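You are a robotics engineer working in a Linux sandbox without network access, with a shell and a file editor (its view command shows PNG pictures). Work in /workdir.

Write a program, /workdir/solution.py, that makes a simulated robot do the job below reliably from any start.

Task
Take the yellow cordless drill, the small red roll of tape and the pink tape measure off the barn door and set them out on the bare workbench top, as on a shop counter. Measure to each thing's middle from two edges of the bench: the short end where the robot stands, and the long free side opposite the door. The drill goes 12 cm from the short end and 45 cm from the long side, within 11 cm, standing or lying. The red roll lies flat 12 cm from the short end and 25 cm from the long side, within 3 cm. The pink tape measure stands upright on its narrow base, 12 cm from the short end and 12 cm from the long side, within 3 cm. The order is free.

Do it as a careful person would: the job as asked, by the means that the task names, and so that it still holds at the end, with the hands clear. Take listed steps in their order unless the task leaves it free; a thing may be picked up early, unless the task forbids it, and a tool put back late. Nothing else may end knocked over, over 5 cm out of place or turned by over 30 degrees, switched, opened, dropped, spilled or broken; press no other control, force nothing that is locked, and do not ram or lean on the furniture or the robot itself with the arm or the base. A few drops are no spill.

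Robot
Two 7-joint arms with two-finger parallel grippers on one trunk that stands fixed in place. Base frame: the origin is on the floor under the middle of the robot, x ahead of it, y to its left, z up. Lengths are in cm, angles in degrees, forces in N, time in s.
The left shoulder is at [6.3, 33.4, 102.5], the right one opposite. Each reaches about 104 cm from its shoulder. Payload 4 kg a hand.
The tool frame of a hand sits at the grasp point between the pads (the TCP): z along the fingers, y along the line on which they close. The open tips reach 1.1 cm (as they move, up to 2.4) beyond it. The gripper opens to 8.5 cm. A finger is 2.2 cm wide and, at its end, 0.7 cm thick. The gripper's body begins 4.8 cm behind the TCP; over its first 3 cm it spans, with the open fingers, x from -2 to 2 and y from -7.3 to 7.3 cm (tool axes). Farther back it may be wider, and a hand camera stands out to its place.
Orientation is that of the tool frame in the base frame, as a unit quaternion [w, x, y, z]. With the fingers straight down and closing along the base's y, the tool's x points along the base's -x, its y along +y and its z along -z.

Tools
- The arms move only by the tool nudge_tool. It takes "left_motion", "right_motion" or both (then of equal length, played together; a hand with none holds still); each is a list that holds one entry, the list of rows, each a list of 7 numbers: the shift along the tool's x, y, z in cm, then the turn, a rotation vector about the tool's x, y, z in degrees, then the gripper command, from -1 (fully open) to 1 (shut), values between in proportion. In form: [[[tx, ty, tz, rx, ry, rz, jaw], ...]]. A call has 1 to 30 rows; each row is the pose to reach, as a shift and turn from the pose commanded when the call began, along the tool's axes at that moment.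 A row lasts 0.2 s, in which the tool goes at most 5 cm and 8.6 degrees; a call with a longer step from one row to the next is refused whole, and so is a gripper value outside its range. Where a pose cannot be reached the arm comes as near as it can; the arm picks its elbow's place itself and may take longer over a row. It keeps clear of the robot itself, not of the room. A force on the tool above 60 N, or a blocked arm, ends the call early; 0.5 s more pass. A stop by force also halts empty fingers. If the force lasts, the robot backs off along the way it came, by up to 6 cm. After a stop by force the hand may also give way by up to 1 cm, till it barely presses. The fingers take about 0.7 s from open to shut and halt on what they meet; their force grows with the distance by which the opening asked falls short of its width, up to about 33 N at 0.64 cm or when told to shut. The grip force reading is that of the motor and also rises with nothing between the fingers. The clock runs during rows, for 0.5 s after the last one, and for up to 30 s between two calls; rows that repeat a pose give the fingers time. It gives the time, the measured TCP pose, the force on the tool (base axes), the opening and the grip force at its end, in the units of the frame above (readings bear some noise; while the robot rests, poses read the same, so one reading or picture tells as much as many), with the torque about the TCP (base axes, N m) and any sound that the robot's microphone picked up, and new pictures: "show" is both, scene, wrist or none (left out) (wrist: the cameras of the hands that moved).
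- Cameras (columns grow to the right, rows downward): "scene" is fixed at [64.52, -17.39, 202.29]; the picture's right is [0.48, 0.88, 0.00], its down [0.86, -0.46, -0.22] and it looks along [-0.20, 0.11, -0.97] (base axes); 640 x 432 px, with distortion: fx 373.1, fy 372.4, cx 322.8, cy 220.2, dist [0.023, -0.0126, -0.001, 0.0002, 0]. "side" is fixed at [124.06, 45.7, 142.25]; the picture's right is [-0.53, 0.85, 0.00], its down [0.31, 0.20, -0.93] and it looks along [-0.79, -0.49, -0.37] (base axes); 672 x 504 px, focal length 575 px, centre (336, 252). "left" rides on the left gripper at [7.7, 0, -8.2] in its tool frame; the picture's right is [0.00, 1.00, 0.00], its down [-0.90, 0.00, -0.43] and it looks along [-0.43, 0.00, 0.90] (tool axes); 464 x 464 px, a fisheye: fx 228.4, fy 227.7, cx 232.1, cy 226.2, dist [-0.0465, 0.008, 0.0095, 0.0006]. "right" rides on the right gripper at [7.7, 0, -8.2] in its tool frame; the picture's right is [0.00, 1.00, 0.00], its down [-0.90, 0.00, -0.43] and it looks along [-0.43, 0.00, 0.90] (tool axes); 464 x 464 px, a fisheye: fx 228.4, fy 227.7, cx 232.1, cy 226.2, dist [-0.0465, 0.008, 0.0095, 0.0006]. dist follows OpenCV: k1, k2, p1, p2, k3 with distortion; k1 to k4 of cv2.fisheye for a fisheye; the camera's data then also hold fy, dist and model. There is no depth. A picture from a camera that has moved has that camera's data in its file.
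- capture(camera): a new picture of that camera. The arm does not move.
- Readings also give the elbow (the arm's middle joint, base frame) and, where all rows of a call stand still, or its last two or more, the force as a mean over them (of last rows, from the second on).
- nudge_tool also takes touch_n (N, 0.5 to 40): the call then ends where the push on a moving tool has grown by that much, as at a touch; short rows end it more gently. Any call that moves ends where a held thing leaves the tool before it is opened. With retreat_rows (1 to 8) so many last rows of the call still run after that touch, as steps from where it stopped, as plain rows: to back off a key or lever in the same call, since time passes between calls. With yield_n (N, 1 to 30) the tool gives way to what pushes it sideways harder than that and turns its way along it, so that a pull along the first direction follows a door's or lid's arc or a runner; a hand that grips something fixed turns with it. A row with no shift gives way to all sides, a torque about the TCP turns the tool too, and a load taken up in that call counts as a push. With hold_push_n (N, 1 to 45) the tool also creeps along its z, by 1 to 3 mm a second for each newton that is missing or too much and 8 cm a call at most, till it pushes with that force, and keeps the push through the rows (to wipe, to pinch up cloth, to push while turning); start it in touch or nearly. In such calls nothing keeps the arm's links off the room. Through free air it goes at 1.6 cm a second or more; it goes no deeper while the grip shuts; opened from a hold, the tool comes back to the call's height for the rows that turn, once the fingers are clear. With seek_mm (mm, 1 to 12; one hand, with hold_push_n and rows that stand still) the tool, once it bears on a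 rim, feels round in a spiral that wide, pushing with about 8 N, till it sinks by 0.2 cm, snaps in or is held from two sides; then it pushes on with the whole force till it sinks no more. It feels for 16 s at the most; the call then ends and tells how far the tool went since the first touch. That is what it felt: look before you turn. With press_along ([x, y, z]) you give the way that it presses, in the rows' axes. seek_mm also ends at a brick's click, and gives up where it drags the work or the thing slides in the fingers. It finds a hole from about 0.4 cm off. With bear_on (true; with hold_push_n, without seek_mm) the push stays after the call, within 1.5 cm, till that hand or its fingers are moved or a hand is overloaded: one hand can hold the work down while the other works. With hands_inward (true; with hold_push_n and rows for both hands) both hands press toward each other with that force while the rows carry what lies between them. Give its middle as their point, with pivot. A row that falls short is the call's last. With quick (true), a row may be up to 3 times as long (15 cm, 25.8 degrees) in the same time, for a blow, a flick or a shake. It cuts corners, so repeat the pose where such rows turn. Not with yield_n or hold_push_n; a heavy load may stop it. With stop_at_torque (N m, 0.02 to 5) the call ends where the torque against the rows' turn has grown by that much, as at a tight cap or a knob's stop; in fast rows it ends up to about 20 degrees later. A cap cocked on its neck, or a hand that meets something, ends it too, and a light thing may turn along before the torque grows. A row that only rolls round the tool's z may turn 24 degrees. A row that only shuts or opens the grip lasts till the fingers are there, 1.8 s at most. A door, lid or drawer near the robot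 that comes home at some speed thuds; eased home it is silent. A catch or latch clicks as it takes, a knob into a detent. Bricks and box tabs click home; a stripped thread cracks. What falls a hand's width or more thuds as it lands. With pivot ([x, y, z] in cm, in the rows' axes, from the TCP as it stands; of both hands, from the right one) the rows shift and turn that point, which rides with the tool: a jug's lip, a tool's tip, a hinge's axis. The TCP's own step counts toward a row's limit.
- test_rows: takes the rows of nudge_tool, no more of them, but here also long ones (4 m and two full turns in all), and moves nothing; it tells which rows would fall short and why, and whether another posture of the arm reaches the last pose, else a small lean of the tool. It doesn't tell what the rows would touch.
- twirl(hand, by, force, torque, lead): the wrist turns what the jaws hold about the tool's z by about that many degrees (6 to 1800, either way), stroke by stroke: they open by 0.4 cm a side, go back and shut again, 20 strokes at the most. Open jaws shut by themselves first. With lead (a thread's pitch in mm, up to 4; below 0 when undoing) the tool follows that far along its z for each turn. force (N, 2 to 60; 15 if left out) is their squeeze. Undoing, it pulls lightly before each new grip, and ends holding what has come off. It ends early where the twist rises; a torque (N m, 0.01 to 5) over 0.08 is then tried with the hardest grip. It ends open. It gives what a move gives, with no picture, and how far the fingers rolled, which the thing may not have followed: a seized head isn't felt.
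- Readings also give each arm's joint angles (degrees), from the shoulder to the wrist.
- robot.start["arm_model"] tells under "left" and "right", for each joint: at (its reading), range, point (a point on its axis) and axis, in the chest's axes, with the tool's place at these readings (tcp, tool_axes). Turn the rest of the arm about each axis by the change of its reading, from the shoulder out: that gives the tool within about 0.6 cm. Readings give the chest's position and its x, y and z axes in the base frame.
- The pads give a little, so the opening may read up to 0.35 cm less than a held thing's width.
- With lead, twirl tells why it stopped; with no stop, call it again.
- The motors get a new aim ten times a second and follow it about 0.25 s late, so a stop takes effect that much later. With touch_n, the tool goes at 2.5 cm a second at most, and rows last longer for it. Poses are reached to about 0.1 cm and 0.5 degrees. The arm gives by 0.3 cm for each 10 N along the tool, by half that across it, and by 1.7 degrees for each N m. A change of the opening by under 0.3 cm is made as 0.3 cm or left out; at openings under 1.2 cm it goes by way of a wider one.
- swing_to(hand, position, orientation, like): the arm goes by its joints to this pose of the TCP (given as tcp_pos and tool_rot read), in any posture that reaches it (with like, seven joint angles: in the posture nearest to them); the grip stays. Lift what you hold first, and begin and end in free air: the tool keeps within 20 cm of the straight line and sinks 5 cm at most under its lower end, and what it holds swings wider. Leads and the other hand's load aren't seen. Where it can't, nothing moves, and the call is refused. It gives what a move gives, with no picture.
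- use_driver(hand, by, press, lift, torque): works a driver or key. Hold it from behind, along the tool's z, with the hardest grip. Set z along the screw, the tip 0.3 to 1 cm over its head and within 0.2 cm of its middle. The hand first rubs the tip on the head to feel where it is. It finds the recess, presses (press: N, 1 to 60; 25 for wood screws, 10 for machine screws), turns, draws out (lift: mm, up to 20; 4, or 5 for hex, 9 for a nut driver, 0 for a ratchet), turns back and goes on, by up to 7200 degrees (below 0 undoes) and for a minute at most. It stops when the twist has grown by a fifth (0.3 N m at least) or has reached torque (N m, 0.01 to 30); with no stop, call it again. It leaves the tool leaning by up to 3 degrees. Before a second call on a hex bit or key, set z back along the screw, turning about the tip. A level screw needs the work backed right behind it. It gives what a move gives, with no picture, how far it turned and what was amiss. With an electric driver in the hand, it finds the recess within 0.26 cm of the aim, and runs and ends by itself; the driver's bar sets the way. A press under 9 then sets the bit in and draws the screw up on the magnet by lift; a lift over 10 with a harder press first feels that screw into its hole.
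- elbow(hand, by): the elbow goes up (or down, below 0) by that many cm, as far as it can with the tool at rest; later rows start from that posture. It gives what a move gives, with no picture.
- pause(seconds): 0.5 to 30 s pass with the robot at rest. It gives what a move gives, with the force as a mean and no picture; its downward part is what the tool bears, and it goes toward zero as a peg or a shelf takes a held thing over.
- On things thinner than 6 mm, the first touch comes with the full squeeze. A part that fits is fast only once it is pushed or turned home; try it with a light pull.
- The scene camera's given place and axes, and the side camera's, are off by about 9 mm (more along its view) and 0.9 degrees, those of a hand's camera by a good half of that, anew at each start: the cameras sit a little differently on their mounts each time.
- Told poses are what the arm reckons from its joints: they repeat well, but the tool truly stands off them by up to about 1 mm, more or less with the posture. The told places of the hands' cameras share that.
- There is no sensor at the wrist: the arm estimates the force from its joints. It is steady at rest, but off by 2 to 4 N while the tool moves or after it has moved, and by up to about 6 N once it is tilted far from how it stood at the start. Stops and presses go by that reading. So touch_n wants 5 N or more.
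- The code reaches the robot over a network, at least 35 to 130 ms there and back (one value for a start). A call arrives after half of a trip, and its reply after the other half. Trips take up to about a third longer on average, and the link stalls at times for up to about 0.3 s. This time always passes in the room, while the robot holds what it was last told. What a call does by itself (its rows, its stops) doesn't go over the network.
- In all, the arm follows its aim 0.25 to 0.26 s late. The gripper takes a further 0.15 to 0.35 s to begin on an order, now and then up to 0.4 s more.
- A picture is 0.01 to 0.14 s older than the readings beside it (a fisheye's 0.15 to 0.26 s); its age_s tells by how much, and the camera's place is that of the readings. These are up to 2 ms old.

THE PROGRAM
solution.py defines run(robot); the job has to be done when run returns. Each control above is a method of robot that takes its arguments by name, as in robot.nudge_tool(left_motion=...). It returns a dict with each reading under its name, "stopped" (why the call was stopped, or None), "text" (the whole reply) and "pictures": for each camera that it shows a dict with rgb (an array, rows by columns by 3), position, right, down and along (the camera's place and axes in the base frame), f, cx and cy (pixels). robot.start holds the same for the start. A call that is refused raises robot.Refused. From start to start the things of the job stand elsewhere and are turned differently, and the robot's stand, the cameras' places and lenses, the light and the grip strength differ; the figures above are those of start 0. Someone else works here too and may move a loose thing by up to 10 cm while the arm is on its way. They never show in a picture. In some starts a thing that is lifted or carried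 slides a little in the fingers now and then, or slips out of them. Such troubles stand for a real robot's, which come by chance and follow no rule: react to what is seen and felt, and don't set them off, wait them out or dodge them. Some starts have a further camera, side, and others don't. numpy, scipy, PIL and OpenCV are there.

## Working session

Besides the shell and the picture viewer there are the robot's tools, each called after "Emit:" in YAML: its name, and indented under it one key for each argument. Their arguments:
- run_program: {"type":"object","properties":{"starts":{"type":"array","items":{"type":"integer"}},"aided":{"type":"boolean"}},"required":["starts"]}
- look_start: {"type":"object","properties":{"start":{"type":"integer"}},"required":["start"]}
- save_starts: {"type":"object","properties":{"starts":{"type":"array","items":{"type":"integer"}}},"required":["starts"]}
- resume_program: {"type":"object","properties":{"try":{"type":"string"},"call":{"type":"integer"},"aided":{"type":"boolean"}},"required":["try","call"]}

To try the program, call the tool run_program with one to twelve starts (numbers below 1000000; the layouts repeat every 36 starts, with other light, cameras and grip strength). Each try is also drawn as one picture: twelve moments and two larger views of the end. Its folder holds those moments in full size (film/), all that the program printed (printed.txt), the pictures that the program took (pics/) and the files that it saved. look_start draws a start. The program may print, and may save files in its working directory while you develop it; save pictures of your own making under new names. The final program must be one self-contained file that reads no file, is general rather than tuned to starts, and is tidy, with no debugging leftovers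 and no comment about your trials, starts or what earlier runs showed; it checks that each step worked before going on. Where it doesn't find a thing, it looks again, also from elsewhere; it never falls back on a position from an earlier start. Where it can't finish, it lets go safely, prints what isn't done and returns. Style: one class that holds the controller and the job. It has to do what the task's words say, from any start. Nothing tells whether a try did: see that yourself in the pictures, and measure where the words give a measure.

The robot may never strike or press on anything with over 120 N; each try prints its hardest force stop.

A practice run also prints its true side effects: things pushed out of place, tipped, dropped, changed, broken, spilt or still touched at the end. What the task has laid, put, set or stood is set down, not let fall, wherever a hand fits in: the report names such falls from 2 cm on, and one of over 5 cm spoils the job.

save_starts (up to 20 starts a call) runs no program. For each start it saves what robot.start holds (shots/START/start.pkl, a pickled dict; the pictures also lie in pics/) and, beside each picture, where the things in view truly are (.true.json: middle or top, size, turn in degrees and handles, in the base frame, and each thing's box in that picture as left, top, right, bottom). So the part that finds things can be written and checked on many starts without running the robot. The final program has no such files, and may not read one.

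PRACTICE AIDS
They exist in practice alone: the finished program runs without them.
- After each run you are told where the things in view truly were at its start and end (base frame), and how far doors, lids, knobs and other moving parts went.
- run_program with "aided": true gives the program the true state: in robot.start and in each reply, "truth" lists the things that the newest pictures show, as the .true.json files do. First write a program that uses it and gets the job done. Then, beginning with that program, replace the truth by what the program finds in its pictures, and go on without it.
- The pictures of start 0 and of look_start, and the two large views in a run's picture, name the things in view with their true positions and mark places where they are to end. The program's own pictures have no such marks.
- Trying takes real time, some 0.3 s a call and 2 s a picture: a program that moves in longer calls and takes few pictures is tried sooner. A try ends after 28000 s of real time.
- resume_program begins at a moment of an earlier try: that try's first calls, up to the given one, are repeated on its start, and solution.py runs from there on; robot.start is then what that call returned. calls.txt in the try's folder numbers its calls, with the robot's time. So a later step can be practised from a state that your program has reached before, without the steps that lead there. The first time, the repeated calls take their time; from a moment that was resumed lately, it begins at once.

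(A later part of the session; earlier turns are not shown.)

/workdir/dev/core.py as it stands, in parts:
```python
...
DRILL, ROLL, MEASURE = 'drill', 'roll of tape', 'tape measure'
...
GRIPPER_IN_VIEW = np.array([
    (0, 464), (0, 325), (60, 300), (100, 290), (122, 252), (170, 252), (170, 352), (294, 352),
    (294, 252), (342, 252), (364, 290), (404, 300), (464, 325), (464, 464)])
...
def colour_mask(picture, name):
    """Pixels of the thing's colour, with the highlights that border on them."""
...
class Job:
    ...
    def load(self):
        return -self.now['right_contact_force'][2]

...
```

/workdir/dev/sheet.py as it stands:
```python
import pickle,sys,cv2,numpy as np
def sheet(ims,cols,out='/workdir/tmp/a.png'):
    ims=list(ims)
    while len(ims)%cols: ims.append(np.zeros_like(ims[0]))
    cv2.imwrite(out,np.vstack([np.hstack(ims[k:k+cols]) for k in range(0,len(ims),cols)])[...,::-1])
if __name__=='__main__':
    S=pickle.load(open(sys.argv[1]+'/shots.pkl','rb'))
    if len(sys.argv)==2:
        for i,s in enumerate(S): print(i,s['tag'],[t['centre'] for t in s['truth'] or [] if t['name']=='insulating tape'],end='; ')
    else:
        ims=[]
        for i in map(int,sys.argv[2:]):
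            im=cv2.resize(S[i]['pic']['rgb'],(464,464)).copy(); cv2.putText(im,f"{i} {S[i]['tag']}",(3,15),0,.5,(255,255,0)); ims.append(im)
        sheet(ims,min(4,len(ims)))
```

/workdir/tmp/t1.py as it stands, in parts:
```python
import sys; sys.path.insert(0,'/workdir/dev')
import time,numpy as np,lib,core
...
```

```bash
cd /workdir; wc runs/007*/log.txt; head -130 runs/007_start2/log.txt | cut -c1-230
```

```text
   647   9048  57581 runs/007_start2/log.txt
   505   7288  45810 runs/007_start7/log.txt
  1152  16336 103391 total
 #1 nudge t=5.1 uvz=[ 28.65  24.35 123.88] F=[0.5, -0.4, -0.6] w=8.51 q=[80, -13, 42, 79, 9, 111, 144]  ["left joints allow a turn about the tool's z of: [30.0, -360.0]"]
 #2 nudge t=6.3 uvz=[ 28.64  24.34 128.  ] F=[1.2, -1.4, 0.9] w=8.51 q=[78, -21, 26, 78, 18, 107, 135]  
 #3 swing t=13.7 uvz=[ 28.65  24.37 127.99] F=[0.2, -0.3, 1.1] w=8.51 q=[22, -16, 1, 77, 0, 104, 1]  
survey 
  #5 swing t=17.7 uvz=[  8.94  41.3  125.93] F=[0.5, -1.5, 1.2] w=8.51 q=[21, 29, 2, 33, -2, 95, 1]  
  #8 swing t=26.3 uvz=[ 11.94  40.   106.94] F=[0.0, -1.9, 0.4] w=8.51 q=[19, 28, -2, 71, 1, 56, 134]  
  #11 swing t=32.7 uvz=[ 11.97  40.   106.94] F=[1.2, -0.4, 1.8] w=8.51 q=[21, 28, 1, 71, -1, 56, 46]  
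  #14 swing t=39.0 uvz=[ 11.97  39.98 106.94] F=[0.8, -0.1, 1.4] w=8.51 q=[22, 28, 2, 70, -1, 57, -44]  
  #17 swing t=45.3 uvz=[ 12.03  39.95 107.05] F=[1.5, -1.8, -0.1] w=8.51 q=[22, 28, 1, 70, -1, 57, -134]  
  #20 swing t=53.9 uvz=[ 23.99  35.99 106.97] F=[1.0, -1.9, 1.3] w=8.51 q=[20, 32, 0, 82, 0, 10, 0]  
  #23 swing t=56.6 uvz=[  9.96  17.9  107.09] F=[-0.2, -1.0, 1.0] w=8.51 q=[37, 31, -1, 76, 1, 28, 0]  
  #26 swing t=61.9 uvz=[ 11.9   50.05 126.01] F=[1.8, -2.0, 1.2] w=8.51 q=[13, 29, 3, 32, -2, 95, 1]  
<survey  pic7 3.2s: (True, array([-0.08,  0.3 ,  0.17, -0.05,  0.49,  0.31]), array([53.88, 29.71]), np.float64(-0.24556404765224768)) 
<suppose roll of tape pic8 0.0s: None 
<suppose tape measure pic8 0.0s: None 
<suppose drill pic9 0.0s: None 
find drill
  #30 swing t=67.9 uvz=[-21.53  77.37 127.44] F=[0.6, -1.2, 1.0] w=8.51 q=[-43, -12, 2, 78, -15, 97, 15]  
  #33 swing t=71.6 uvz=[-19.34  72.65 127.34] F=[-0.1, -0.4, 1.5] w=8.51 q=[-3, -11, 0, 78, 16, 97, -16]  
 <recognise drill pic11 0.1s: 0.110 marks 0 views 2 
<find drill pic11 0.1s: True uvz=[-13.79  73.84 112.6 ] yaw=21.3 up=1.00 err=[-0.02  0.03  0.  ] dyaw=-0.7 ttilt=90
transfer drill (-12, 97)
 <plan drill (-12, 97) True pic12 0.0s: {'cost': 25.9, 'yaw': 21.3, 'tilt': 18, 'point': [41.0, -43.6, 113.0], 'width': 6.8, 'pitch': 0.0, 'end': [42.4, -68.2, 113.0], 'end_yaw': -44.4} 
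 approach drill
   #37 swing t=77.0 uvz=[-16.55  74.95 126.32] F=[1.5, -1.0, 0.5] w=8.51 q=[-33, -3, 2, 72, -15, 100, 52]  
   misfit 0.056 whole 1.00
  <confirm drill 1.2 pic13 0.0s: True uvz=[-13.85  73.9  112.6 ] yaw=20.8 up=1.00 err=[-0.09 -0.    0.  ] dyaw=-1.2 ttilt=90
   #40 nudge t=81.5 uvz=[-14.7   74.21 119.58] F=[0.3, -1.7, 0.7] w=8.51 q=[-32, -4, 1, 86, -14, 87, 52]  
   misfit 0.031 whole 1.00
  <confirm drill 1.2 pic14 0.0s: True uvz=[-13.77  73.96 112.6 ] yaw=22.1 up=1.00 err=[-0.04 -0.08  0.  ] dyaw=0.1 ttilt=90
   #43 nudge t=86.0 uvz=[-12.62  73.5  113.01] F=[-0.6, -2.0, 1.6] w=8.51 q=[-30, -2, -1, 96, -14, 76, 53]  
   misfit 0.133 whole 0.00
  <confirm drill 0.8 pic15 0.0s: True uvz=[-13.77  73.96 112.6 ] yaw=22.1 up=1.00 err=[-0.04 -0.08  0.  ] dyaw=0.1 ttilt=90
 <approach drill pic15 0.1s: True 
 carry drill
   #46 nudge t=89.2 uvz=[-12.66  73.39 113.05] F=[-3.4, -1.4, 1.2] w=6.8 q=[-30, -2, -1, 96, -14, 76, 53]  
  <legs drill pic15 0.0s: [(9, False, [-11.5, 80.2, 114.2]), (9, False, [-11.5, 88.1, 114.2]), (9, False, [-11.4, 95.9, 114.2]), (3, False, [-11.1, 97.9, 114.2])] 
   #47 nudge t=90.1 uvz=[-12.53  73.43 113.4 ] F=[0.4, -0.9, -17.6] w=6.8 q=[-30, -2, -1, 94, -14, 77, 52]  
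   #48 nudge t=91.2 uvz=[-12.73  73.47 114.86] F=[1.7, -1.0, -16.9] w=6.8 q=[-30, -2, -1, 93, -14, 79, 52]  
   #49 nudge t=92.4 uvz=[-12.62  73.45 114.18] F=[-0.2, -2.1, -17.0] w=6.8 q=[-30, -3, 0, 94, -15, 77, 53] STOP stopped in row 3 (right hand): the force on the tool changed by as much as was asked; the commanded pose now lies on t
   #50 nudge t=99.7 uvz=[-11.69  88.09 114.31] F=[1.6, -1.6, -17.0] w=6.8 q=[-34, 4, 6, 87, -7, 72, 22]  
   #51 nudge t=103.8 uvz=[-11.45  95.89 114.12] F=[0.5, -1.4, -16.0] w=6.8 q=[-36, 10, 10, 80, -4, 71, 7]  
   #52 nudge t=106.1 uvz=[-11.05  98.01 114.25] F=[1.0, -1.3, -17.2] w=6.8 q=[-36, 13, 12, 77, -4, 73, 3]  
 <carry drill pic15 0.1s: True uvz=[-12.01  97.23 113.79] yaw=-44.3 up=1.00 err=[ 0.09 -0.16  0.29] dyaw=-0.3 ttilt=91
 let_go drill -1.5
   #53 nudge t=107.9 uvz=[-11.08  97.95 113.41] F=[1.1, -1.7, -12.2] w=6.8 q=[-36, 13, 12, 78, -3, 71, 3] STOP stopped in row 5 (right hand): the force on the tool changed by as much as was asked; the commanded pose now lies on th
   #54 nudge t=109.1 uvz=[-11.09  97.85 113.39] F=[-0.2, 1.2, -4.3] w=6.8 q=[-35, 13, 12, 79, -3, 70, 2]  
   #55 nudge t=109.8 uvz=[-11.09  97.85 113.38] F=[-0.6, 1.5, -2.6] w=6.8 q=[-35, 13, 12, 79, -3, 70, 2]  
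   #56 nudge t=110.6 uvz=[-11.11  97.83 113.37] F=[-1.1, 2.0, 0.0] w=6.8 q=[-35, 13, 12, 79, -3, 70, 2]  
   #57 nudge t=113.8 uvz=[-11.18  97.8  113.1 ] F=[0.9, -1.6, 0.4] w=8.51 q=[-36, 13, 12, 79, -4, 70, 3]  
   #58 nudge t=116.4 uvz=[-14.11  94.92 125.5 ] F=[1.8, -1.1, 0.7] w=8.51 q=[-35, 10, 12, 60, -3, 93, 2]  
 <let_go drill -1.5 pic15 0.0s: None 
  misfit 0.044 whole 1.00
 <confirm drill 1.5 pic16 0.0s: True uvz=[-12.03  97.17 112.63] yaw=-44.1 up=1.00 err=[ 0.17 -0.13  0.03] dyaw=-0.1 ttilt=90
<transfer drill (-12, 97) pic16 0.3s: True uvz=[-12.03  97.17 112.63] yaw=-44.1 up=1.00 err=[ 0.17 -0.13  0.03] dyaw=-0.1 ttilt=90
find roll of tape
  #62 swing t=119.3 uvz=[  6.99  75.65 125.97] F=[1.1, -3.0, 1.5] w=8.51 q=[-13, 20, 1, 46, 0, 89, 0]  
  #63 swing t=121.8 uvz=[  6.99  75.75 104.6 ] F=[-0.2, -2.5, 0.3] w=8.51 q=[-32, 28, -1, 80, -35, 68, 32]  
  #66 swing t=127.2 uvz=[  8.44  61.69 104.65] F=[0.2, -1.6, 1.2] w=8.51 q=[20, 28, 2, 80, 35, 68, -31]  
 <recognise roll of tape pic19 0.2s: 0.062 marks 0 views 2 
<find roll of tape pic19 0.2s: True uvz=[12.9  69.49 91.35] yaw=133.4 up=1.00 err=[-0.09  0.11  0.05] dyaw=-74.6 ttilt=0
find tape measure
  #69 swing t=132.7 uvz=[ 21.15  73.86 107.18] F=[1.1, -2.2, 0.3] w=8.51 q=[-23, 47, 0, 40, -32, 83, 15]  
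  #72 swing t=137.8 uvz=[ 21.91  59.72 107.15] F=[-0.1, -1.0, 0.3] w=8.51 q=[17, 47, 2, 40, 30, 82, -15]  
 <recognise tape measure pic21 0.3s: 0.089 marks 0 views 2 
<find tape measure pic21 0.4s: True uvz=[26.35 65.75 93.9 ] yaw=90.7 up=1.00 err=[-0.06 -0.14  0.  ] dyaw=0.7 ttilt=0
transfer roll of tape (12, 25)
 <plan roll of tape (12, 25) True pic22 0.2s: {'cost': 3.9, 'yaw': -6.4, 'tilt': 20, 'point': [66.2, -39.8, 92.8], 'width': 6.1, 'pitch': 0.0, 'end': [65.6, 4.5, 88.4], 'end_yaw': 32.5} 
 approach roll of tape
   #76 swing t=142.1 uvz=[  7.88  68.88 105.94] F=[0.1, -1.1, 1.2] w=8.51 q=[-7, 20, -1, 82, 0, 57, 0]  
   misfit 0.043 whole 1.00
  <confirm roll of tape 1.2 pic23 0.0s: True uvz=[12.98 69.46 91.35] yaw=133.4 up=1.00 err=[-0.12  0.03  0.05] dyaw=-74.6 ttilt=0
   #79 nudge t=146.5 uvz=[10.38 69.2  99.38] F=[0.4, -1.6, 2.4] w=8.51 q=[-8, 26, -1, 86, 0, 48, 0]  
   misfit 0.029 whole 1.00
  <confirm roll of tape 1.2 pic24 0.0s: True uvz=[12.98 69.48 91.35] yaw=133.4 up=1.00 err=[-0.14  0.05  0.05] dyaw=-74.6 ttilt=0
   #82 nudge t=151.1 uvz=[12.7  69.53 92.69] F=[0.7, -0.3, 1.7] w=8.51 q=[-7, 33, -1, 87, 0, 40, 0]  
   misfit 0.096 whole 1.00
  <confirm roll of tape 0.8 pic25 0.0s: False uvz=[12.98 69.48 91.35] yaw=133.4 up=1.00 err=[3.61 5.18 0.05] dyaw=-75.6 ttilt=0
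 <approach roll of tape pic25 0.1s: False 
 let_go roll of tape -1.7
   #85 nudge t=154.7 uvz=[  8.03  69.01 105.88] F=[1.8, -2.0, 1.3] w=8.51 q=[-8, 20, -1, 82, 0, 57, 0]  
 <let_go roll of tape -1.7 pic25 0.0s: None 
<transfer roll of tape (12, 25) pic25 0.3s: True uvz=[12.98 69.48 91.35] yaw=133.4 up=1.00 err=[3.61 5.18 0.05] dyaw=-75.6 ttilt=0
find roll of tape
  #87 swing t=157.3 uvz=[  6.8   75.95 104.6 ] F=[1.0, -1.3, 1.1] w=8.51 q=[-32, 28, -1, 80, -36, 68, 32]  
  #90 swing t=162.8 uvz=[  8.28  61.84 104.66] F=[-0.2, -2.6, 0.9] w=8.51 q=[19, 28, 1, 80, 35, 68, -32]  
 <recognise roll of tape pic28 0.2s: 0.077 marks 0 views 2 
<find roll of tape pic28 0.3s: True uvz=[19.21 68.7  91.35] yaw=-5.1 up=1.00 err=[ 0.01 -0.18  0.05] dyaw=145.9 ttilt=0
transfer roll of tape (12, 25)
 <plan roll of tape (12, 25) True pic29 0.1s: {'cost': 3.8, 'yaw': -5.2, 'tilt': 20, 'point': [72.6, -39.1, 92.8], 'width': 6.1, 'pitch': 0.0, 'end': [65.6, 4.5, 88.4], 'end_yaw': 32.5} 
 approach roll of tape
   #94 swing t=166.8 uvz=[ 14.19  68.25 105.88] F=[0.8, -2.1, 1.4] w=8.51 q=[-5, 29, 0, 69, 0, 62, 0]  
   misfit 0.072 whole 1.00
  <confirm roll of tape 1.2 pic30 0.0s: True uvz=[19.31 68.68 91.35] yaw=-5.1 up=1.00 err=[ 0.11 -0.14  0.05] dyaw=145.9 ttilt=0
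   #97 nudge t=171.3 uvz=[16.78 68.48 99.41] F=[0.0, -1.6, 1.8] w=8.51 q=[-5, 34, 0, 72, 0, 54, 0]  
   misfit 0.037 whole 1.00
  <confirm roll of tape 1.2 pic31 0.0s: True uvz=[19.32 68.67 91.35] yaw=-5.1 up=1.00 err=[ 0.11 -0.14  0.05] dyaw=145.9 ttilt=0
   #100 nudge t=175.8 uvz=[19.1  68.64 92.76] F=[0.7, -1.4, 0.8] w=8.51 q=[-5, 41, 0, 73, 0, 46, 1]  
   misfit 0.087 whole 0.94
  <confirm roll of tape 0.8 pic32 0.0s: True uvz=[19.23 68.65 91.35] yaw=-5.1 up=1.00 err=[ 0.02 -0.13  0.05] dyaw=145.9 ttilt=0
 <approach roll of tape pic32 0.1s: True 
 carry roll of tape
   #103 nudge t=179.0 uvz=[19.08 68.65 92.79] F=[0.9, -1.4, 1.0] w=6.16 q=[-5, 41, 0, 73, 0, 46, 1]  
  <view_of_held roll of tape pic33 0.0s: [ 293.  421.  336.   93. -171. -303. -221.   28.] uvz=[19.32 68.67 91.35] yaw=-5.1 up=1.00 err=[ 0.1  -0.04 -0.05] dyaw=145.9 ttilt=0
  <legs roll of tape pic33 0.0s: [(7, True, [16.1, 63.7, 93.9]), (2, False, [15.7, 62.8, 93.9]), (14, True, [11.9, 50.8, 89.5]), (26, False, [11.6, 26.3, 89.5]), (2, False, [11.8, 25.1, 89.5])] 
   #105 nudge t=180.1 uvz=[19.07 68.65 93.88] F=[0.5, -2.2, 0.3] w=6.16 q=[-5, 40, 0, 72, 0, 48, 1]  
  <view_of_held roll of tape pic34 0.0s: [ 308.  441.  335.   93. -171. -303. -221.   27.] uvz=[19.31 68.67 92.44] yaw=-5.1 up=1.00 err=[ 0.09 -0.04  0.04] dyaw=145.9 ttilt=0
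   #107 nudge t=182.3 uvz=[16.13 63.66 93.86] F=[0.1, -3.1, 1.2] w=6.16 q=[-2, 36, -1, 79, 0, 44, 1]  
  <view_of_held roll of tape pic35 0.0s: [ 308.  440.  334.   95. -172. -303. -221.   27.] uvz=[16.36 63.65 92.42] yaw=-0.2 up=1.00 err=[ 0.07 -0.02  0.02] dyaw=142.8 ttilt=0
   #109 nudge t=183.1 uvz=[15.62 62.91 93.98] F=[0.3, -3.9, -1.3] w=6.16 q=[-1, 35, -1, 81, 1, 44, 0]  
  <view_of_held roll of tape pic36 0.0s: [ 308.  440.  335.   94. -172. -303. -220.   27.] uvz=[15.86 62.9  92.54] yaw=0.3 up=1.00 err=[0.07 0.04 0.04] dyaw=142.3 ttilt=0
   #111 nudge t=185.1 uvz=[11.88 50.76 89.45] F=[0.2, -1.9, 1.2] w=6.11 q=[9, 36, -3, 90, 4, 35, -3]  
  <view_of_held roll of tape pic37 0.0s: [ 291.  417.  329.   99. -167. -303. -220.   25.] uvz=[12.11 50.71 88.01] yaw=10.8 up=1.00 err=[0.07 0.03 0.51] dyaw=141.8 ttilt=0
   #113 nudge t=188.3 uvz=[11.54 26.27 89.4 ] F=[0.8, -1.5, 0.7] w=6.11 q=[28, 47, -7, 68, 7, 46, -4]  
  <view_of_held roll of tape pic38 0.0s: [ 291.  417.  331.   87. -173. -303. -220.   26.] uvz=[11.73 26.14 87.96] yaw=31.8 up=1.00 err=[0.01 0.01 0.46] dyaw=141.8 ttilt=0
   #115 nudge t=189.1 uvz=[11.8  25.1  89.62] F=[0.8, -2.6, 0.2] w=6.11 q=[29, 48, -7, 66, 7, 47, -4]  
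  <view_of_held roll of tape pic39 0.0s: [ 291.  416.  330.   86. -173. -303. -220.   26.] uvz=[12.   24.97 88.18] yaw=32.3 up=1.00 err=[0.02 0.09 0.48] dyaw=142.3 ttilt=0
 <carry roll of tape pic39 0.3s: True uvz=[12.   24.97 88.18] yaw=32.3 up=1.00 err=[0.02 0.09 0.48] dyaw=142.3 ttilt=0
 let_go roll of tape -1.0
   #117 nudge t=191.1 uvz=[11.88 25.18 88.92] F=[0.1, -2.3, 0.7] w=6.11 q=[28, 48, -7, 66, 7, 46, -4] STOP stopped in row 6 (right hand): the force on the tool changed by as much as was asked; the commanded pose now lies on the ro
   #118 nudge t=192.2 uvz=[11.92 25.1  88.9 ] F=[-0.6, -2.7, 9.2] w=6.11 q=[28, 48, -7, 67, 7, 45, -4]  
   #119 nudge t=194.2 uvz=[11.9  25.11 88.91] F=[0.8, -2.0, 0.6] w=8.51 q=[28, 48, -7, 67, 7, 45, -4]  
   #120 nudge t=196.7 uvz=[  7.84  27.84 101.27] F=[0.5, -1.3, 1.1] w=8.51 q=[27, 36, -8, 66, 6, 59, -3]  
 <let_go roll of tape -1.0 pic39 0.0s: None 
  misfit 0.035 whole 1.00
 <confirm roll of tape 1.5 pic40 0.0s: True uvz=[12.06 25.18 86.97] yaw=32.3 up=1.00 err=[-0.1  -0.21  0.07] dyaw=142.3 ttilt=0
<transfer roll of tape (12, 25) pic40 0.6s: True uvz=[12.06 25.18 86.97] yaw=32.3 up=1.00 err=[-0.1  -0.21  0.07] dyaw=142.3 ttilt=0
transfer tape measure (12, 12)
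 <plan tape measure (12, 12) True pic41 0.0s: {'cost': 5.2, 'yaw': 0.7, 'tilt': 20, 'point': [79.9, -36.2, 94.3], 'width': 7.6, 'pitch': 0.0, 'end': [65.8, 17.7, 89.9], 'end_yaw': 40.6} 
 approach tape measure
```

```bash
cd /workdir; cat > dev/brief.sh <<'E'
#!/bin/bash
# brief log
grep -E "^(find|transfer|<find|<transfer)|STOP|REFUSED|False|Trace|Error|Not done|All three|reach|heard|suppose" $1/log.txt | grep -v "<legs" | sed -E 's/; the commanded pose now lies.*//; s/stopped in row/row/; s/\(right hand\): //' | cut -c1-${2:-200}
E
chmod +x dev/brief.sh; dev/brief.sh runs/007_start2 170 | sed -n 17,100p
```

```text
<transfer roll of tape (12, 25) pic25 0.3s: True uvz=[12.98 69.48 91.35] yaw=133.4 up=1.00 err=[3.61 5.18 0.05] dyaw=-75.6 ttilt=0
find roll of tape
<find roll of tape pic28 0.3s: True uvz=[19.21 68.7  91.35] yaw=-5.1 up=1.00 err=[ 0.01 -0.18  0.05] dyaw=145.9 ttilt=0
transfer roll of tape (12, 25)
   #117 nudge t=191.1 uvz=[11.88 25.18 88.92] F=[0.1, -2.3, 0.7] w=6.11 q=[28, 48, -7, 66, 7, 46, -4] STOP row 6 the force on the tool changed by as much as was asked
<transfer roll of tape (12, 25) pic40 0.6s: True uvz=[12.06 25.18 86.97] yaw=32.3 up=1.00 err=[-0.1  -0.21  0.07] dyaw=142.3 ttilt=0
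transfer tape measure (12, 12)
  <confirm tape measure 0.8 pic44 0.0s: False uvz=[26.3  65.68 93.9 ] yaw=90.0 up=1.00 err=[ 0.01 -0.1   0.  ] dyaw=0.0 ttilt=0
 <approach tape measure pic44 0.1s: False 
<transfer tape measure (12, 12) pic44 0.1s: True uvz=[26.3  65.68 93.9 ] yaw=90.0 up=1.00 err=[ 0.01 -0.1   0.  ] dyaw=0.0 ttilt=0
find tape measure
<find tape measure pic47 0.4s: True uvz=[26.34 65.73 93.9 ] yaw=90.5 up=1.00 err=[-0.04 -0.14  0.  ] dyaw=0.5 ttilt=0
transfer tape measure (12, 12)
  <confirm tape measure 0.8 pic51 0.0s: False uvz=[26.31 65.71 93.9 ] yaw=89.7 up=1.00 err=[-0.02 -0.11  0.  ] dyaw=-0.3 ttilt=0
 <approach tape measure pic51 0.1s: False 
<transfer tape measure (12, 12) pic51 0.2s: True uvz=[26.31 65.71 93.9 ] yaw=89.7 up=1.00 err=[-0.02 -0.11  0.  ] dyaw=-0.3 ttilt=0
find tape measure
<find tape measure pic54 0.4s: True uvz=[26.33 65.74 93.9 ] yaw=90.6 up=1.00 err=[-0.05 -0.13  0.  ] dyaw=0.6 ttilt=0
transfer tape measure (12, 12)
  <confirm tape measure 0.8 pic58 0.0s: False uvz=[26.29 65.68 93.9 ] yaw=89.8 up=1.00 err=[ 0.02 -0.08  0.  ] dyaw=-0.2 ttilt=0
 <approach tape measure pic58 0.1s: False 
<transfer tape measure (12, 12) pic58 0.1s: True uvz=[26.29 65.68 93.9 ] yaw=89.8 up=1.00 err=[ 0.02 -0.08  0.  ] dyaw=-0.2 ttilt=0
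find tape measure
<find tape measure pic61 0.3s: True uvz=[26.33 65.72 93.9 ] yaw=91.0 up=1.00 err=[-0.03 -0.12  0.  ] dyaw=1.0 ttilt=0
transfer tape measure (12, 12)
  <confirm tape measure 0.8 pic65 0.0s: False uvz=[26.32 65.72 93.9 ] yaw=90.0 up=1.00 err=[-0.03 -0.12  0.  ] dyaw=-0.0 ttilt=0
 <approach tape measure pic65 0.1s: False 
<transfer tape measure (12, 12) pic65 0.1s: True uvz=[26.32 65.72 93.9 ] yaw=90.0 up=1.00 err=[-0.03 -0.12  0.  ] dyaw=-0.0 ttilt=0
find tape measure
<find tape measure pic68 0.3s: True uvz=[26.36 65.71 93.9 ] yaw=90.9 up=1.00 err=[-0.02 -0.15  0.  ] dyaw=0.9 ttilt=0
transfer tape measure (12, 12)
 <carry tape measure pic75 0.1s: False uvz=[19.3  62.22 95.18] yaw=94.8 up=1.00 err=[-0.04  0.69  1.28] dyaw=3.8 ttilt=0
   #211 nudge t=312.1 uvz=[19.25 62.17 95.54] F=[0.5, -2.8, 2.2] w=7.65 q=[-1, 39, -2, 70, -1, 50, 6] STOP row 4 the force on the tool changed by as much as was asked
   #212 nudge t=313.8 uvz=[19.34 62.19 95.5 ] F=[1.2, -2.6, 0.8] w=7.65 q=[-1, 39, -2, 71, -1, 50, 6] STOP row 6 the force on the tool changed by as much as was asked
<transfer tape measure (12, 12) pic75 0.2s: True uvz=[19.3  62.22 93.91] yaw=94.8 up=1.00 err=[-0.03  0.79  0.01] dyaw=3.8 ttilt=0
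find tape measure
<find tape measure pic78 0.2s: True uvz=[20.13 62.09 93.9 ] yaw=92.5 up=1.00 err=[ 0.03 -0.05  0.  ] dyaw=1.5 ttilt=0
transfer tape measure (12, 12)
 <carry tape measure pic85 0.1s: False uvz=[19.21 61.99 95.17] yaw=91.3 up=1.00 err=[ 0.03 -0.03  1.27] dyaw=0.3 ttilt=0
   #238 nudge t=344.7 uvz=[19.15 62.08 95.61] F=[-0.7, -1.7, 0.3] w=7.55 q=[0, 39, 0, 70, 0, 50, 1] STOP row 4 the force on the tool changed by as much as was asked
   #239 nudge t=346.4 uvz=[19.21 62.07 95.59] F=[0.3, -1.9, 1.0] w=7.55 q=[0, 39, 0, 71, 0, 50, 1] STOP row 5 the force on the tool changed by as much as was asked
<transfer tape measure (12, 12) pic85 0.2s: True uvz=[19.21 61.99 93.91] yaw=91.3 up=1.00 err=[ 0.13 -0.03  0.01] dyaw=0.3 ttilt=0
find tape measure
<find tape measure pic88 0.4s: True uvz=[19.3  62.05 93.9 ] yaw=92.8 up=1.00 err=[ 0.07 -0.12  0.  ] dyaw=1.8 ttilt=0
transfer tape measure (12, 12)
<transfer tape measure (12, 12) pic100 0.4s: True uvz=[11.91 12.15 89.52] yaw=130.6 up=1.00 err=[-0.01 -0.03  0.02] dyaw=-0.4 ttilt=0
transfer drill (12, 45)
  <confirm drill 0.8 pic104 0.0s: False uvz=[-12.09  97.19 112.63] yaw=-42.8 up=1.00 err=[ 0.14 -0.19  0.03] dyaw=1.2 ttilt=90
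 <approach drill pic104 0.1s: False 
<transfer drill (12, 45) pic104 0.1s: True uvz=[-12.09  97.19 112.63] yaw=-42.8 up=1.00 err=[ 0.14 -0.19  0.03] dyaw=1.2 ttilt=90
find drill
<find drill pic107 0.1s: True uvz=[-12.06  97.19 112.6 ] yaw=-44.1 up=1.00 err=[ 0.16 -0.17  0.  ] dyaw=-0.1 ttilt=90
transfer drill (12, 45)
  <confirm drill 0.8 pic111 0.0s: False uvz=[-12.07  97.16 112.6 ] yaw=-43.0 up=1.00 err=[ 0.13 -0.16 -0.  ] dyaw=1.0 ttilt=90
 <approach drill pic111 0.1s: False 
<transfer drill (12, 45) pic111 0.1s: True uvz=[-12.07  97.16 112.6 ] yaw=-43.0 up=1.00 err=[ 0.13 -0.16 -0.  ] dyaw=1.0 ttilt=90
find drill
<find drill pic114 0.1s: True uvz=[-12.06  97.22 112.6 ] yaw=-44.1 up=1.00 err=[ 0.19 -0.19  0.  ] dyaw=-0.1 ttilt=90
transfer drill (12, 45)
  <confirm drill 0.8 pic118 0.0s: False uvz=[-12.03  97.13 112.6 ] yaw=-43.4 up=1.00 err=[ 0.14 -0.1   0.  ] dyaw=0.6 ttilt=90
 <approach drill pic118 0.1s: False 
<transfer drill (12, 45) pic118 0.1s: True uvz=[-12.03  97.13 112.6 ] yaw=-43.4 up=1.00 err=[ 0.14 -0.1   0.  ] dyaw=0.6 ttilt=90
find drill
<find drill pic121 0.1s: True uvz=[-12.08  97.19 112.6 ] yaw=-44.3 up=1.00 err=[ 0.15 -0.18  0.  ] dyaw=-0.3 ttilt=90
transfer drill (12, 45)
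  <confirm drill 0.8 pic125 0.0s: False uvz=[-12.06  97.16 112.6 ] yaw=-43.3 up=1.00 err=[ 0.14 -0.15  0.  ] dyaw=0.7 ttilt=90
 <approach drill pic125 0.1s: False 
<transfer drill (12, 45) pic125 0.1s: True uvz=[-12.06  97.16 112.6 ] yaw=-43.3 up=1.00 err=[ 0.14 -0.15  0.  ] dyaw=0.7 ttilt=90
find drill
<find drill pic128 0.1s: True uvz=[-12.07  97.2  112.6 ] yaw=-44.2 up=1.00 err=[ 0.16 -0.18 -0.  ] dyaw=-0.2 ttilt=90
transfer drill (12, 45)
 <carry drill pic132 0.0s: False uvz=[-12.21  97.15 114.79] yaw=-43.4 up=1.00 err=[ 1.12 -0.07  2.18] dyaw=-1.4 ttilt=90
<transfer drill (12, 45) pic132 0.1s: True uvz=[-12.21  97.15 112.69] yaw=-43.4 up=1.00 err=[ 1.09 -0.06  0.08] dyaw=-1.4 ttilt=90
find drill
<find drill pic135 0.1s: True uvz=[-13.03  96.65 112.6 ] yaw=-41.2 up=1.00 err=[ 0.14 -0.26 -0.  ] dyaw=0.8 ttilt=90
transfer drill (12, 45)
  <confirm drill 0.8 pic139 0.0s: False uvz=[-12.99  96.6  112.6 ] yaw=-41.3 up=1.00 err=[ 0.14 -0.2   0.  ] dyaw=0.7 ttilt=90
 <approach drill pic139 0.1s: False 
<transfer drill (12, 45) pic139 0.1s: True uvz=[-12.99  96.6  112.6 ] yaw=-41.3 up=1.00 err=[ 0.14 -0.2   0.  ] dyaw=0.7 ttilt=90
find drill
<find drill pic142 0.1s: True uvz=[-12.98  96.65 112.6 ] yaw=-42.3 up=1.00 err=[ 0.18 -0.22 -0.  ] dyaw=-0.3 ttilt=90
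transfer drill (12, 45)
  <confirm drill 0.8 pic146 0.0s: False uvz=[-12.94  96.6  112.6 ] yaw=-41.3 up=1.00 err=[ 0.18 -0.16  0.  ] dyaw=0.7 ttilt=90
 <approach drill pic146 0.1s: False 
```

```bash
cd /workdir; dev/brief.sh runs/007_start2 170 | sed -n '101,$p' | grep -v -E "confirm|approach|find|^transfer"; echo; grep -B1 "confirm.* 0.8" runs/007*/log.txt | grep misfit | awk '{print $(NF-2), $NF}' | tr '\n' ';'; echo; dev/brief.sh runs/007_start7 170 | grep -v -E "confirm|approach|^find|^transfer|<find" | head -50;  grep -A22 "^ carry drill" runs/007_start2/log.txt | sed -n '25,36p' | cut -c1-200
```

```text
<transfer drill (12, 45) pic146 0.1s: True uvz=[-12.94  96.6  112.6 ] yaw=-41.3 up=1.00 err=[ 0.18 -0.16  0.  ] dyaw=0.7 ttilt=90
<transfer drill (12, 45) pic153 0.1s: True uvz=[-12.98  96.58 112.6 ] yaw=-41.3 up=1.00 err=[ 0.13 -0.17  0.  ] dyaw=0.7 ttilt=90
<transfer drill (12, 45) pic160 0.1s: True uvz=[-13.   96.6 112.6] yaw=-41.1 up=1.00 err=[ 0.13 -0.21  0.  ] dyaw=0.9 ttilt=90
<transfer drill (12, 45) pic167 0.1s: True uvz=[-12.97  96.59 112.6 ] yaw=-41.2 up=1.00 err=[ 0.15 -0.18 -0.  ] dyaw=0.8 ttilt=90
<transfer drill (12, 45) pic174 0.1s: True uvz=[-12.99  96.6  112.6 ] yaw=-41.4 up=1.00 err=[ 0.14 -0.19  0.  ] dyaw=0.6 ttilt=90
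<transfer drill (12, 45) pic181 0.1s: True uvz=[-12.97  96.61 112.6 ] yaw=-41.3 up=1.00 err=[ 0.16 -0.2   0.  ] dyaw=0.7 ttilt=90
   #515 nudge t=678.6 uvz=[  2.53  67.54 114.02] F=[1.5, -1.5, -16.9] w=6.8 q=[-19, 14, -19, 76, 6, 72, -7] STOP row 16 the force on the tool changed by as much as was as
   #519 nudge t=690.5 uvz=[ 13.28  44.64 109.3 ] F=[0.5, -3.1, -9.9] w=6.8 q=[6, 34, -22, 57, 15, 73, -8] STOP row 6 the force on the tool changed by as much as was asked
<transfer drill (12, 45) pic189 0.2s: True uvz=[ 10.89  45.53 108.22] yaw=15.5 up=1.00 err=[ 0.02 -0.18  0.02] dyaw=-0.5 ttilt=90
All three things are in place.

0.133 0.00;0.096 1.00;0.087 0.94;0.391 0.25;0.453 0.25;0.535 0.23;0.417 0.27;0.030 0.23;0.067 0.27;0.066 0.25;0.052 0.02;0.074 0.08;0.284 0.17;0.023 0.00;0.224 0.00;0.027 0.00;0.021 0.00;0.391 0.17;0.391 0.17;0.088 0.00;0.092 0.00;0.065 0.00;0.041 0.00;0.083 0.85;0.048 0.94;0.340 0.31;0.457 0.27;0.382 0.29;0.349 0.31;0.358 0.31;0.553 0.23;0.440 0.27;0.418 0.29;0.336 0.31;0.416 0.29;0.346 0.29;0.317 0.29;0.426 0.27;0.057 0.23;0.025 0.35;
<suppose roll of tape pic8 0.0s: None 
<suppose tape measure pic8 0.0s: None 
<suppose drill pic9 0.0s: None 
 <suppose drill pic13 0.0s: None 
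 <suppose drill pic15 0.0s: None 
 <suppose drill pic17 0.0s: None 
 <suppose drill pic19 0.0s: None 
   #70 nudge t=121.2 uvz=[ 11.16  68.19 106.64] F=[1.1, -3.5, 2.3] w=8.51 q=[-54, 4, 5, 100, 0, 67, 1] STOP row 2 the force on the tool changed by as much as was asked
<transfer roll of tape (12, 25) pic26 0.3s: True uvz=[13.6  68.78 91.35] yaw=-177.9 up=1.00 err=[0.13 0.01 0.05] dyaw=-6.9 ttilt=0
 <carry roll of tape pic37 0.2s: False uvz=[11.59 50.47 88.17] yaw=14.7 up=1.00 err=[-0.08  0.06  0.07] dyaw=162.7 ttilt=0
   #100 nudge t=159.3 uvz=[11.57 50.49 88.31] F=[-1.9, 0.3, 1.1] w=6.17 q=[-38, 18, -7, 122, 5, 31, -8] STOP row 6 the force on the tool changed by as much as was asked
<transfer roll of tape (12, 25) pic37 0.5s: True uvz=[11.59 50.47 86.96] yaw=14.7 up=1.00 err=[-0.08  0.06  0.06] dyaw=162.7 ttilt=0
<transfer roll of tape (12, 25) pic49 0.5s: True uvz=[12.06 24.95 86.95] yaw=122.2 up=1.00 err=[0.08 0.06 0.05] dyaw=-118.8 ttilt=0
<transfer tape measure (12, 12) pic53 0.1s: True uvz=[43.98 70.64 93.9 ] yaw=45.6 up=1.00 err=[0.04 0.04 0.  ] dyaw=0.6 ttilt=0
<transfer tape measure (12, 12) pic60 0.1s: True uvz=[43.99 70.61 93.9 ] yaw=45.4 up=1.00 err=[0.08 0.03 0.  ] dyaw=0.4 ttilt=0
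<transfer tape measure (12, 12) pic67 0.1s: True uvz=[44.   70.58 93.9 ] yaw=45.7 up=1.00 err=[0.1  0.02 0.  ] dyaw=0.7 ttilt=0
<transfer tape measure (12, 12) pic74 0.1s: True uvz=[44.   70.61 93.9 ] yaw=45.5 up=1.00 err=[0.07 0.02 0.  ] dyaw=0.5 ttilt=0
<transfer tape measure (12, 12) pic81 0.1s: True uvz=[43.98 70.62 93.9 ] yaw=45.5 up=1.00 err=[0.06 0.04 0.  ] dyaw=0.5 ttilt=0
<transfer tape measure (12, 12) pic88 0.1s: True uvz=[43.99 70.6  93.9 ] yaw=45.6 up=1.00 err=[0.08 0.03 0.  ] dyaw=0.6 ttilt=0
<transfer tape measure (12, 12) pic95 0.1s: True uvz=[43.98 70.63 93.9 ] yaw=45.5 up=1.00 err=[0.05 0.05 0.  ] dyaw=0.5 ttilt=0
<transfer tape measure (12, 12) pic102 0.1s: True uvz=[44.  70.6 93.9] yaw=45.4 up=1.00 err=[0.09 0.03 0.  ] dyaw=0.4 ttilt=0
<transfer tape measure (12, 12) pic109 0.1s: True uvz=[43.99 70.59 93.9 ] yaw=45.7 up=1.00 err=[0.09 0.03 0.  ] dyaw=0.7 ttilt=0
<transfer tape measure (12, 12) pic116 0.1s: True uvz=[43.97 70.61 93.9 ] yaw=45.7 up=1.00 err=[0.08 0.05 0.  ] dyaw=0.7 ttilt=0
<transfer tape measure (12, 12) pic123 0.1s: True uvz=[43.98 70.61 93.9 ] yaw=45.6 up=1.00 err=[0.07 0.04 0.  ] dyaw=0.6 ttilt=0
<transfer tape measure (12, 12) pic130 0.1s: True uvz=[43.98 70.61 93.9 ] yaw=45.4 up=1.00 err=[0.07 0.04 0.  ] dyaw=0.4 ttilt=0
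<transfer tape measure (12, 12) pic137 0.1s: True uvz=[43.99 70.61 93.9 ] yaw=45.5 up=1.00 err=[0.07 0.04 0.  ] dyaw=0.5 ttilt=0
 <carry tape measure pic147 0.1s: False uvz=[31.63 64.09 95.2 ] yaw=54.2 up=1.00 err=[0.05 0.64 1.3 ] dyaw=4.2 ttilt=0
   #387 nudge t=552.3 uvz=[31.64 64.08 95.59] F=[-0.3, 0.1, 1.9] w=7.66 q=[-56, 28, -4, 90, -5, 42, 20] STOP row 3 the force on the tool changed by as much as was asked
   #388 nudge t=554.0 uvz=[31.79 64.12 95.6 ] F=[-0.7, 0.7, 1.8] w=7.66 q=[-56, 28, -4, 90, -5, 42, 20] STOP row 5 the force on the tool changed by as much as was asked
<transfer tape measure (12, 12) pic147 0.2s: True uvz=[31.63 64.09 93.95] yaw=54.2 up=1.00 err=[0.07 0.64 0.05] dyaw=4.2 ttilt=0
 <carry tape measure pic162 0.2s: False uvz=[11.99 11.88 90.67] yaw=95.7 up=1.00 err=[ 0.   -0.01  0.77] dyaw=-0.3 ttilt=1
   #424 nudge t=598.6 uvz=[11.95 11.94 90.61] F=[-1.0, 0.5, -1.2] w=7.56 q=[-1, 35, -11, 89, 11, 37, -9] STOP row 5 the force on the tool changed by as much as was asked
   #425 nudge t=600.2 uvz=[12.04 11.89 90.63] F=[-1.5, 0.9, 0.6] w=7.56 q=[-1, 35, -11, 89, 11, 36, -9] STOP row 4 the force on the tool changed by as much as was asked
<transfer tape measure (12, 12) pic162 0.4s: True uvz=[11.99 11.88 89.52] yaw=95.7 up=1.00 err=[ 0.01 -0.01  0.02] dyaw=-0.3 ttilt=0
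Not done: drill not in place.
 carry drill
   #360 nudge t=489.7 uvz=[-11.06  97.94 113.14] F=[2.0, 1.3, 2.2] w=6.85 q=[-44, 13, 0, 78, 0, 70, 1]  
  <legs drill pic132 0.0s: [(9, False, [-10.5, 90.0, 114.3]), (9, False, [-10.5, 82.0, 114.3]), (9, False, [-10.1, 74.1, 114.3]), (9, False, [-4.9, 68.9, 114.3]), (9, False, [2.7, 67.4, 114.3]), (7, F
   #361 nudge t=490.6 uvz=[-11.11  98.18 113.3 ] F=[1.2, -2.1, -16.1] w=6.85 q=[-44, 14, 0, 77, 0, 72, 2]  
   #362 nudge t=492.1 uvz=[-11.18  97.94 115.35] F=[-0.8, -3.4, 5.4] w=6.75 q=[-44, 13, 0, 76, 0, 73, 1]  
 <carry drill pic132 0.0s: False uvz=[-12.21  97.15 114.79] yaw=-43.4 up=1.00 err=[ 1.12 -0.07  2.18] dyaw=-1.4 ttilt=90
 let_go drill -0.5
   #363 nudge t=493.2 uvz=[-11.16  97.88 115.05] F=[0.9, -1.9, 2.0] w=8.51 q=[-44, 13, 0, 76, 0, 73, 2]  
   #364 nudge t=495.8 uvz=[-14.38  94.71 128.44] F=[1.1, -1.3, 1.6] w=8.51 q=[-43, 11, 2, 53, -1, 98, 2]  
 <let_go drill -0.5 pic132 0.0s: None 
<transfer drill (12, 45) pic132 0.1s: True uvz=[-12.21  97.15 112.69] yaw=-43.4 up=1.00 err=[ 1.09 -0.06  0.08] dyaw=-1.4 ttilt=90
find drill
```

```bash
cd /workdir; cat > dev/show.py <<'E'
import sys,pickle; sys.path.insert(0,'/workdir/dev')
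import cv2,numpy as np
from core import *
from sheet import sheet
S=pickle.load(open(sys.argv[1]+'/shots.pkl','rb')); ims=[]
for i in map(int,sys.argv[2:]):
    s=S[i]; im=s['pic']['rgb'].copy(); im=(255*(im/255)**.8).astype(np.uint8)
    for n,c in ((MEASURE,(0,255,0)),(ROLL,(0,255,255)),(DRILL,(0,0,255))):
        cv2.drawContours(im,cv2.findContours(colour_mask(s['pic'],n).astype(np.uint8),cv2.RETR_LIST,cv2.CHAIN_APPROX_NONE)[0],-1,c,1)
    if s['cam']=='right': cv2.polylines(im,[GRIPPER_IN_VIEW],True,(120,120,120))
    im=cv2.resize(im,(464,464)); cv2.putText(im,f"{i} {s['tag']}",(3,15),0,.5,(255,255,0)); ims.append(im)
sheet(ims,min(4,len(ims)))
E
python3 dev/show.py runs/007_start2 44 73 74 75 83 85 104 37
```

```text
(no output)
```

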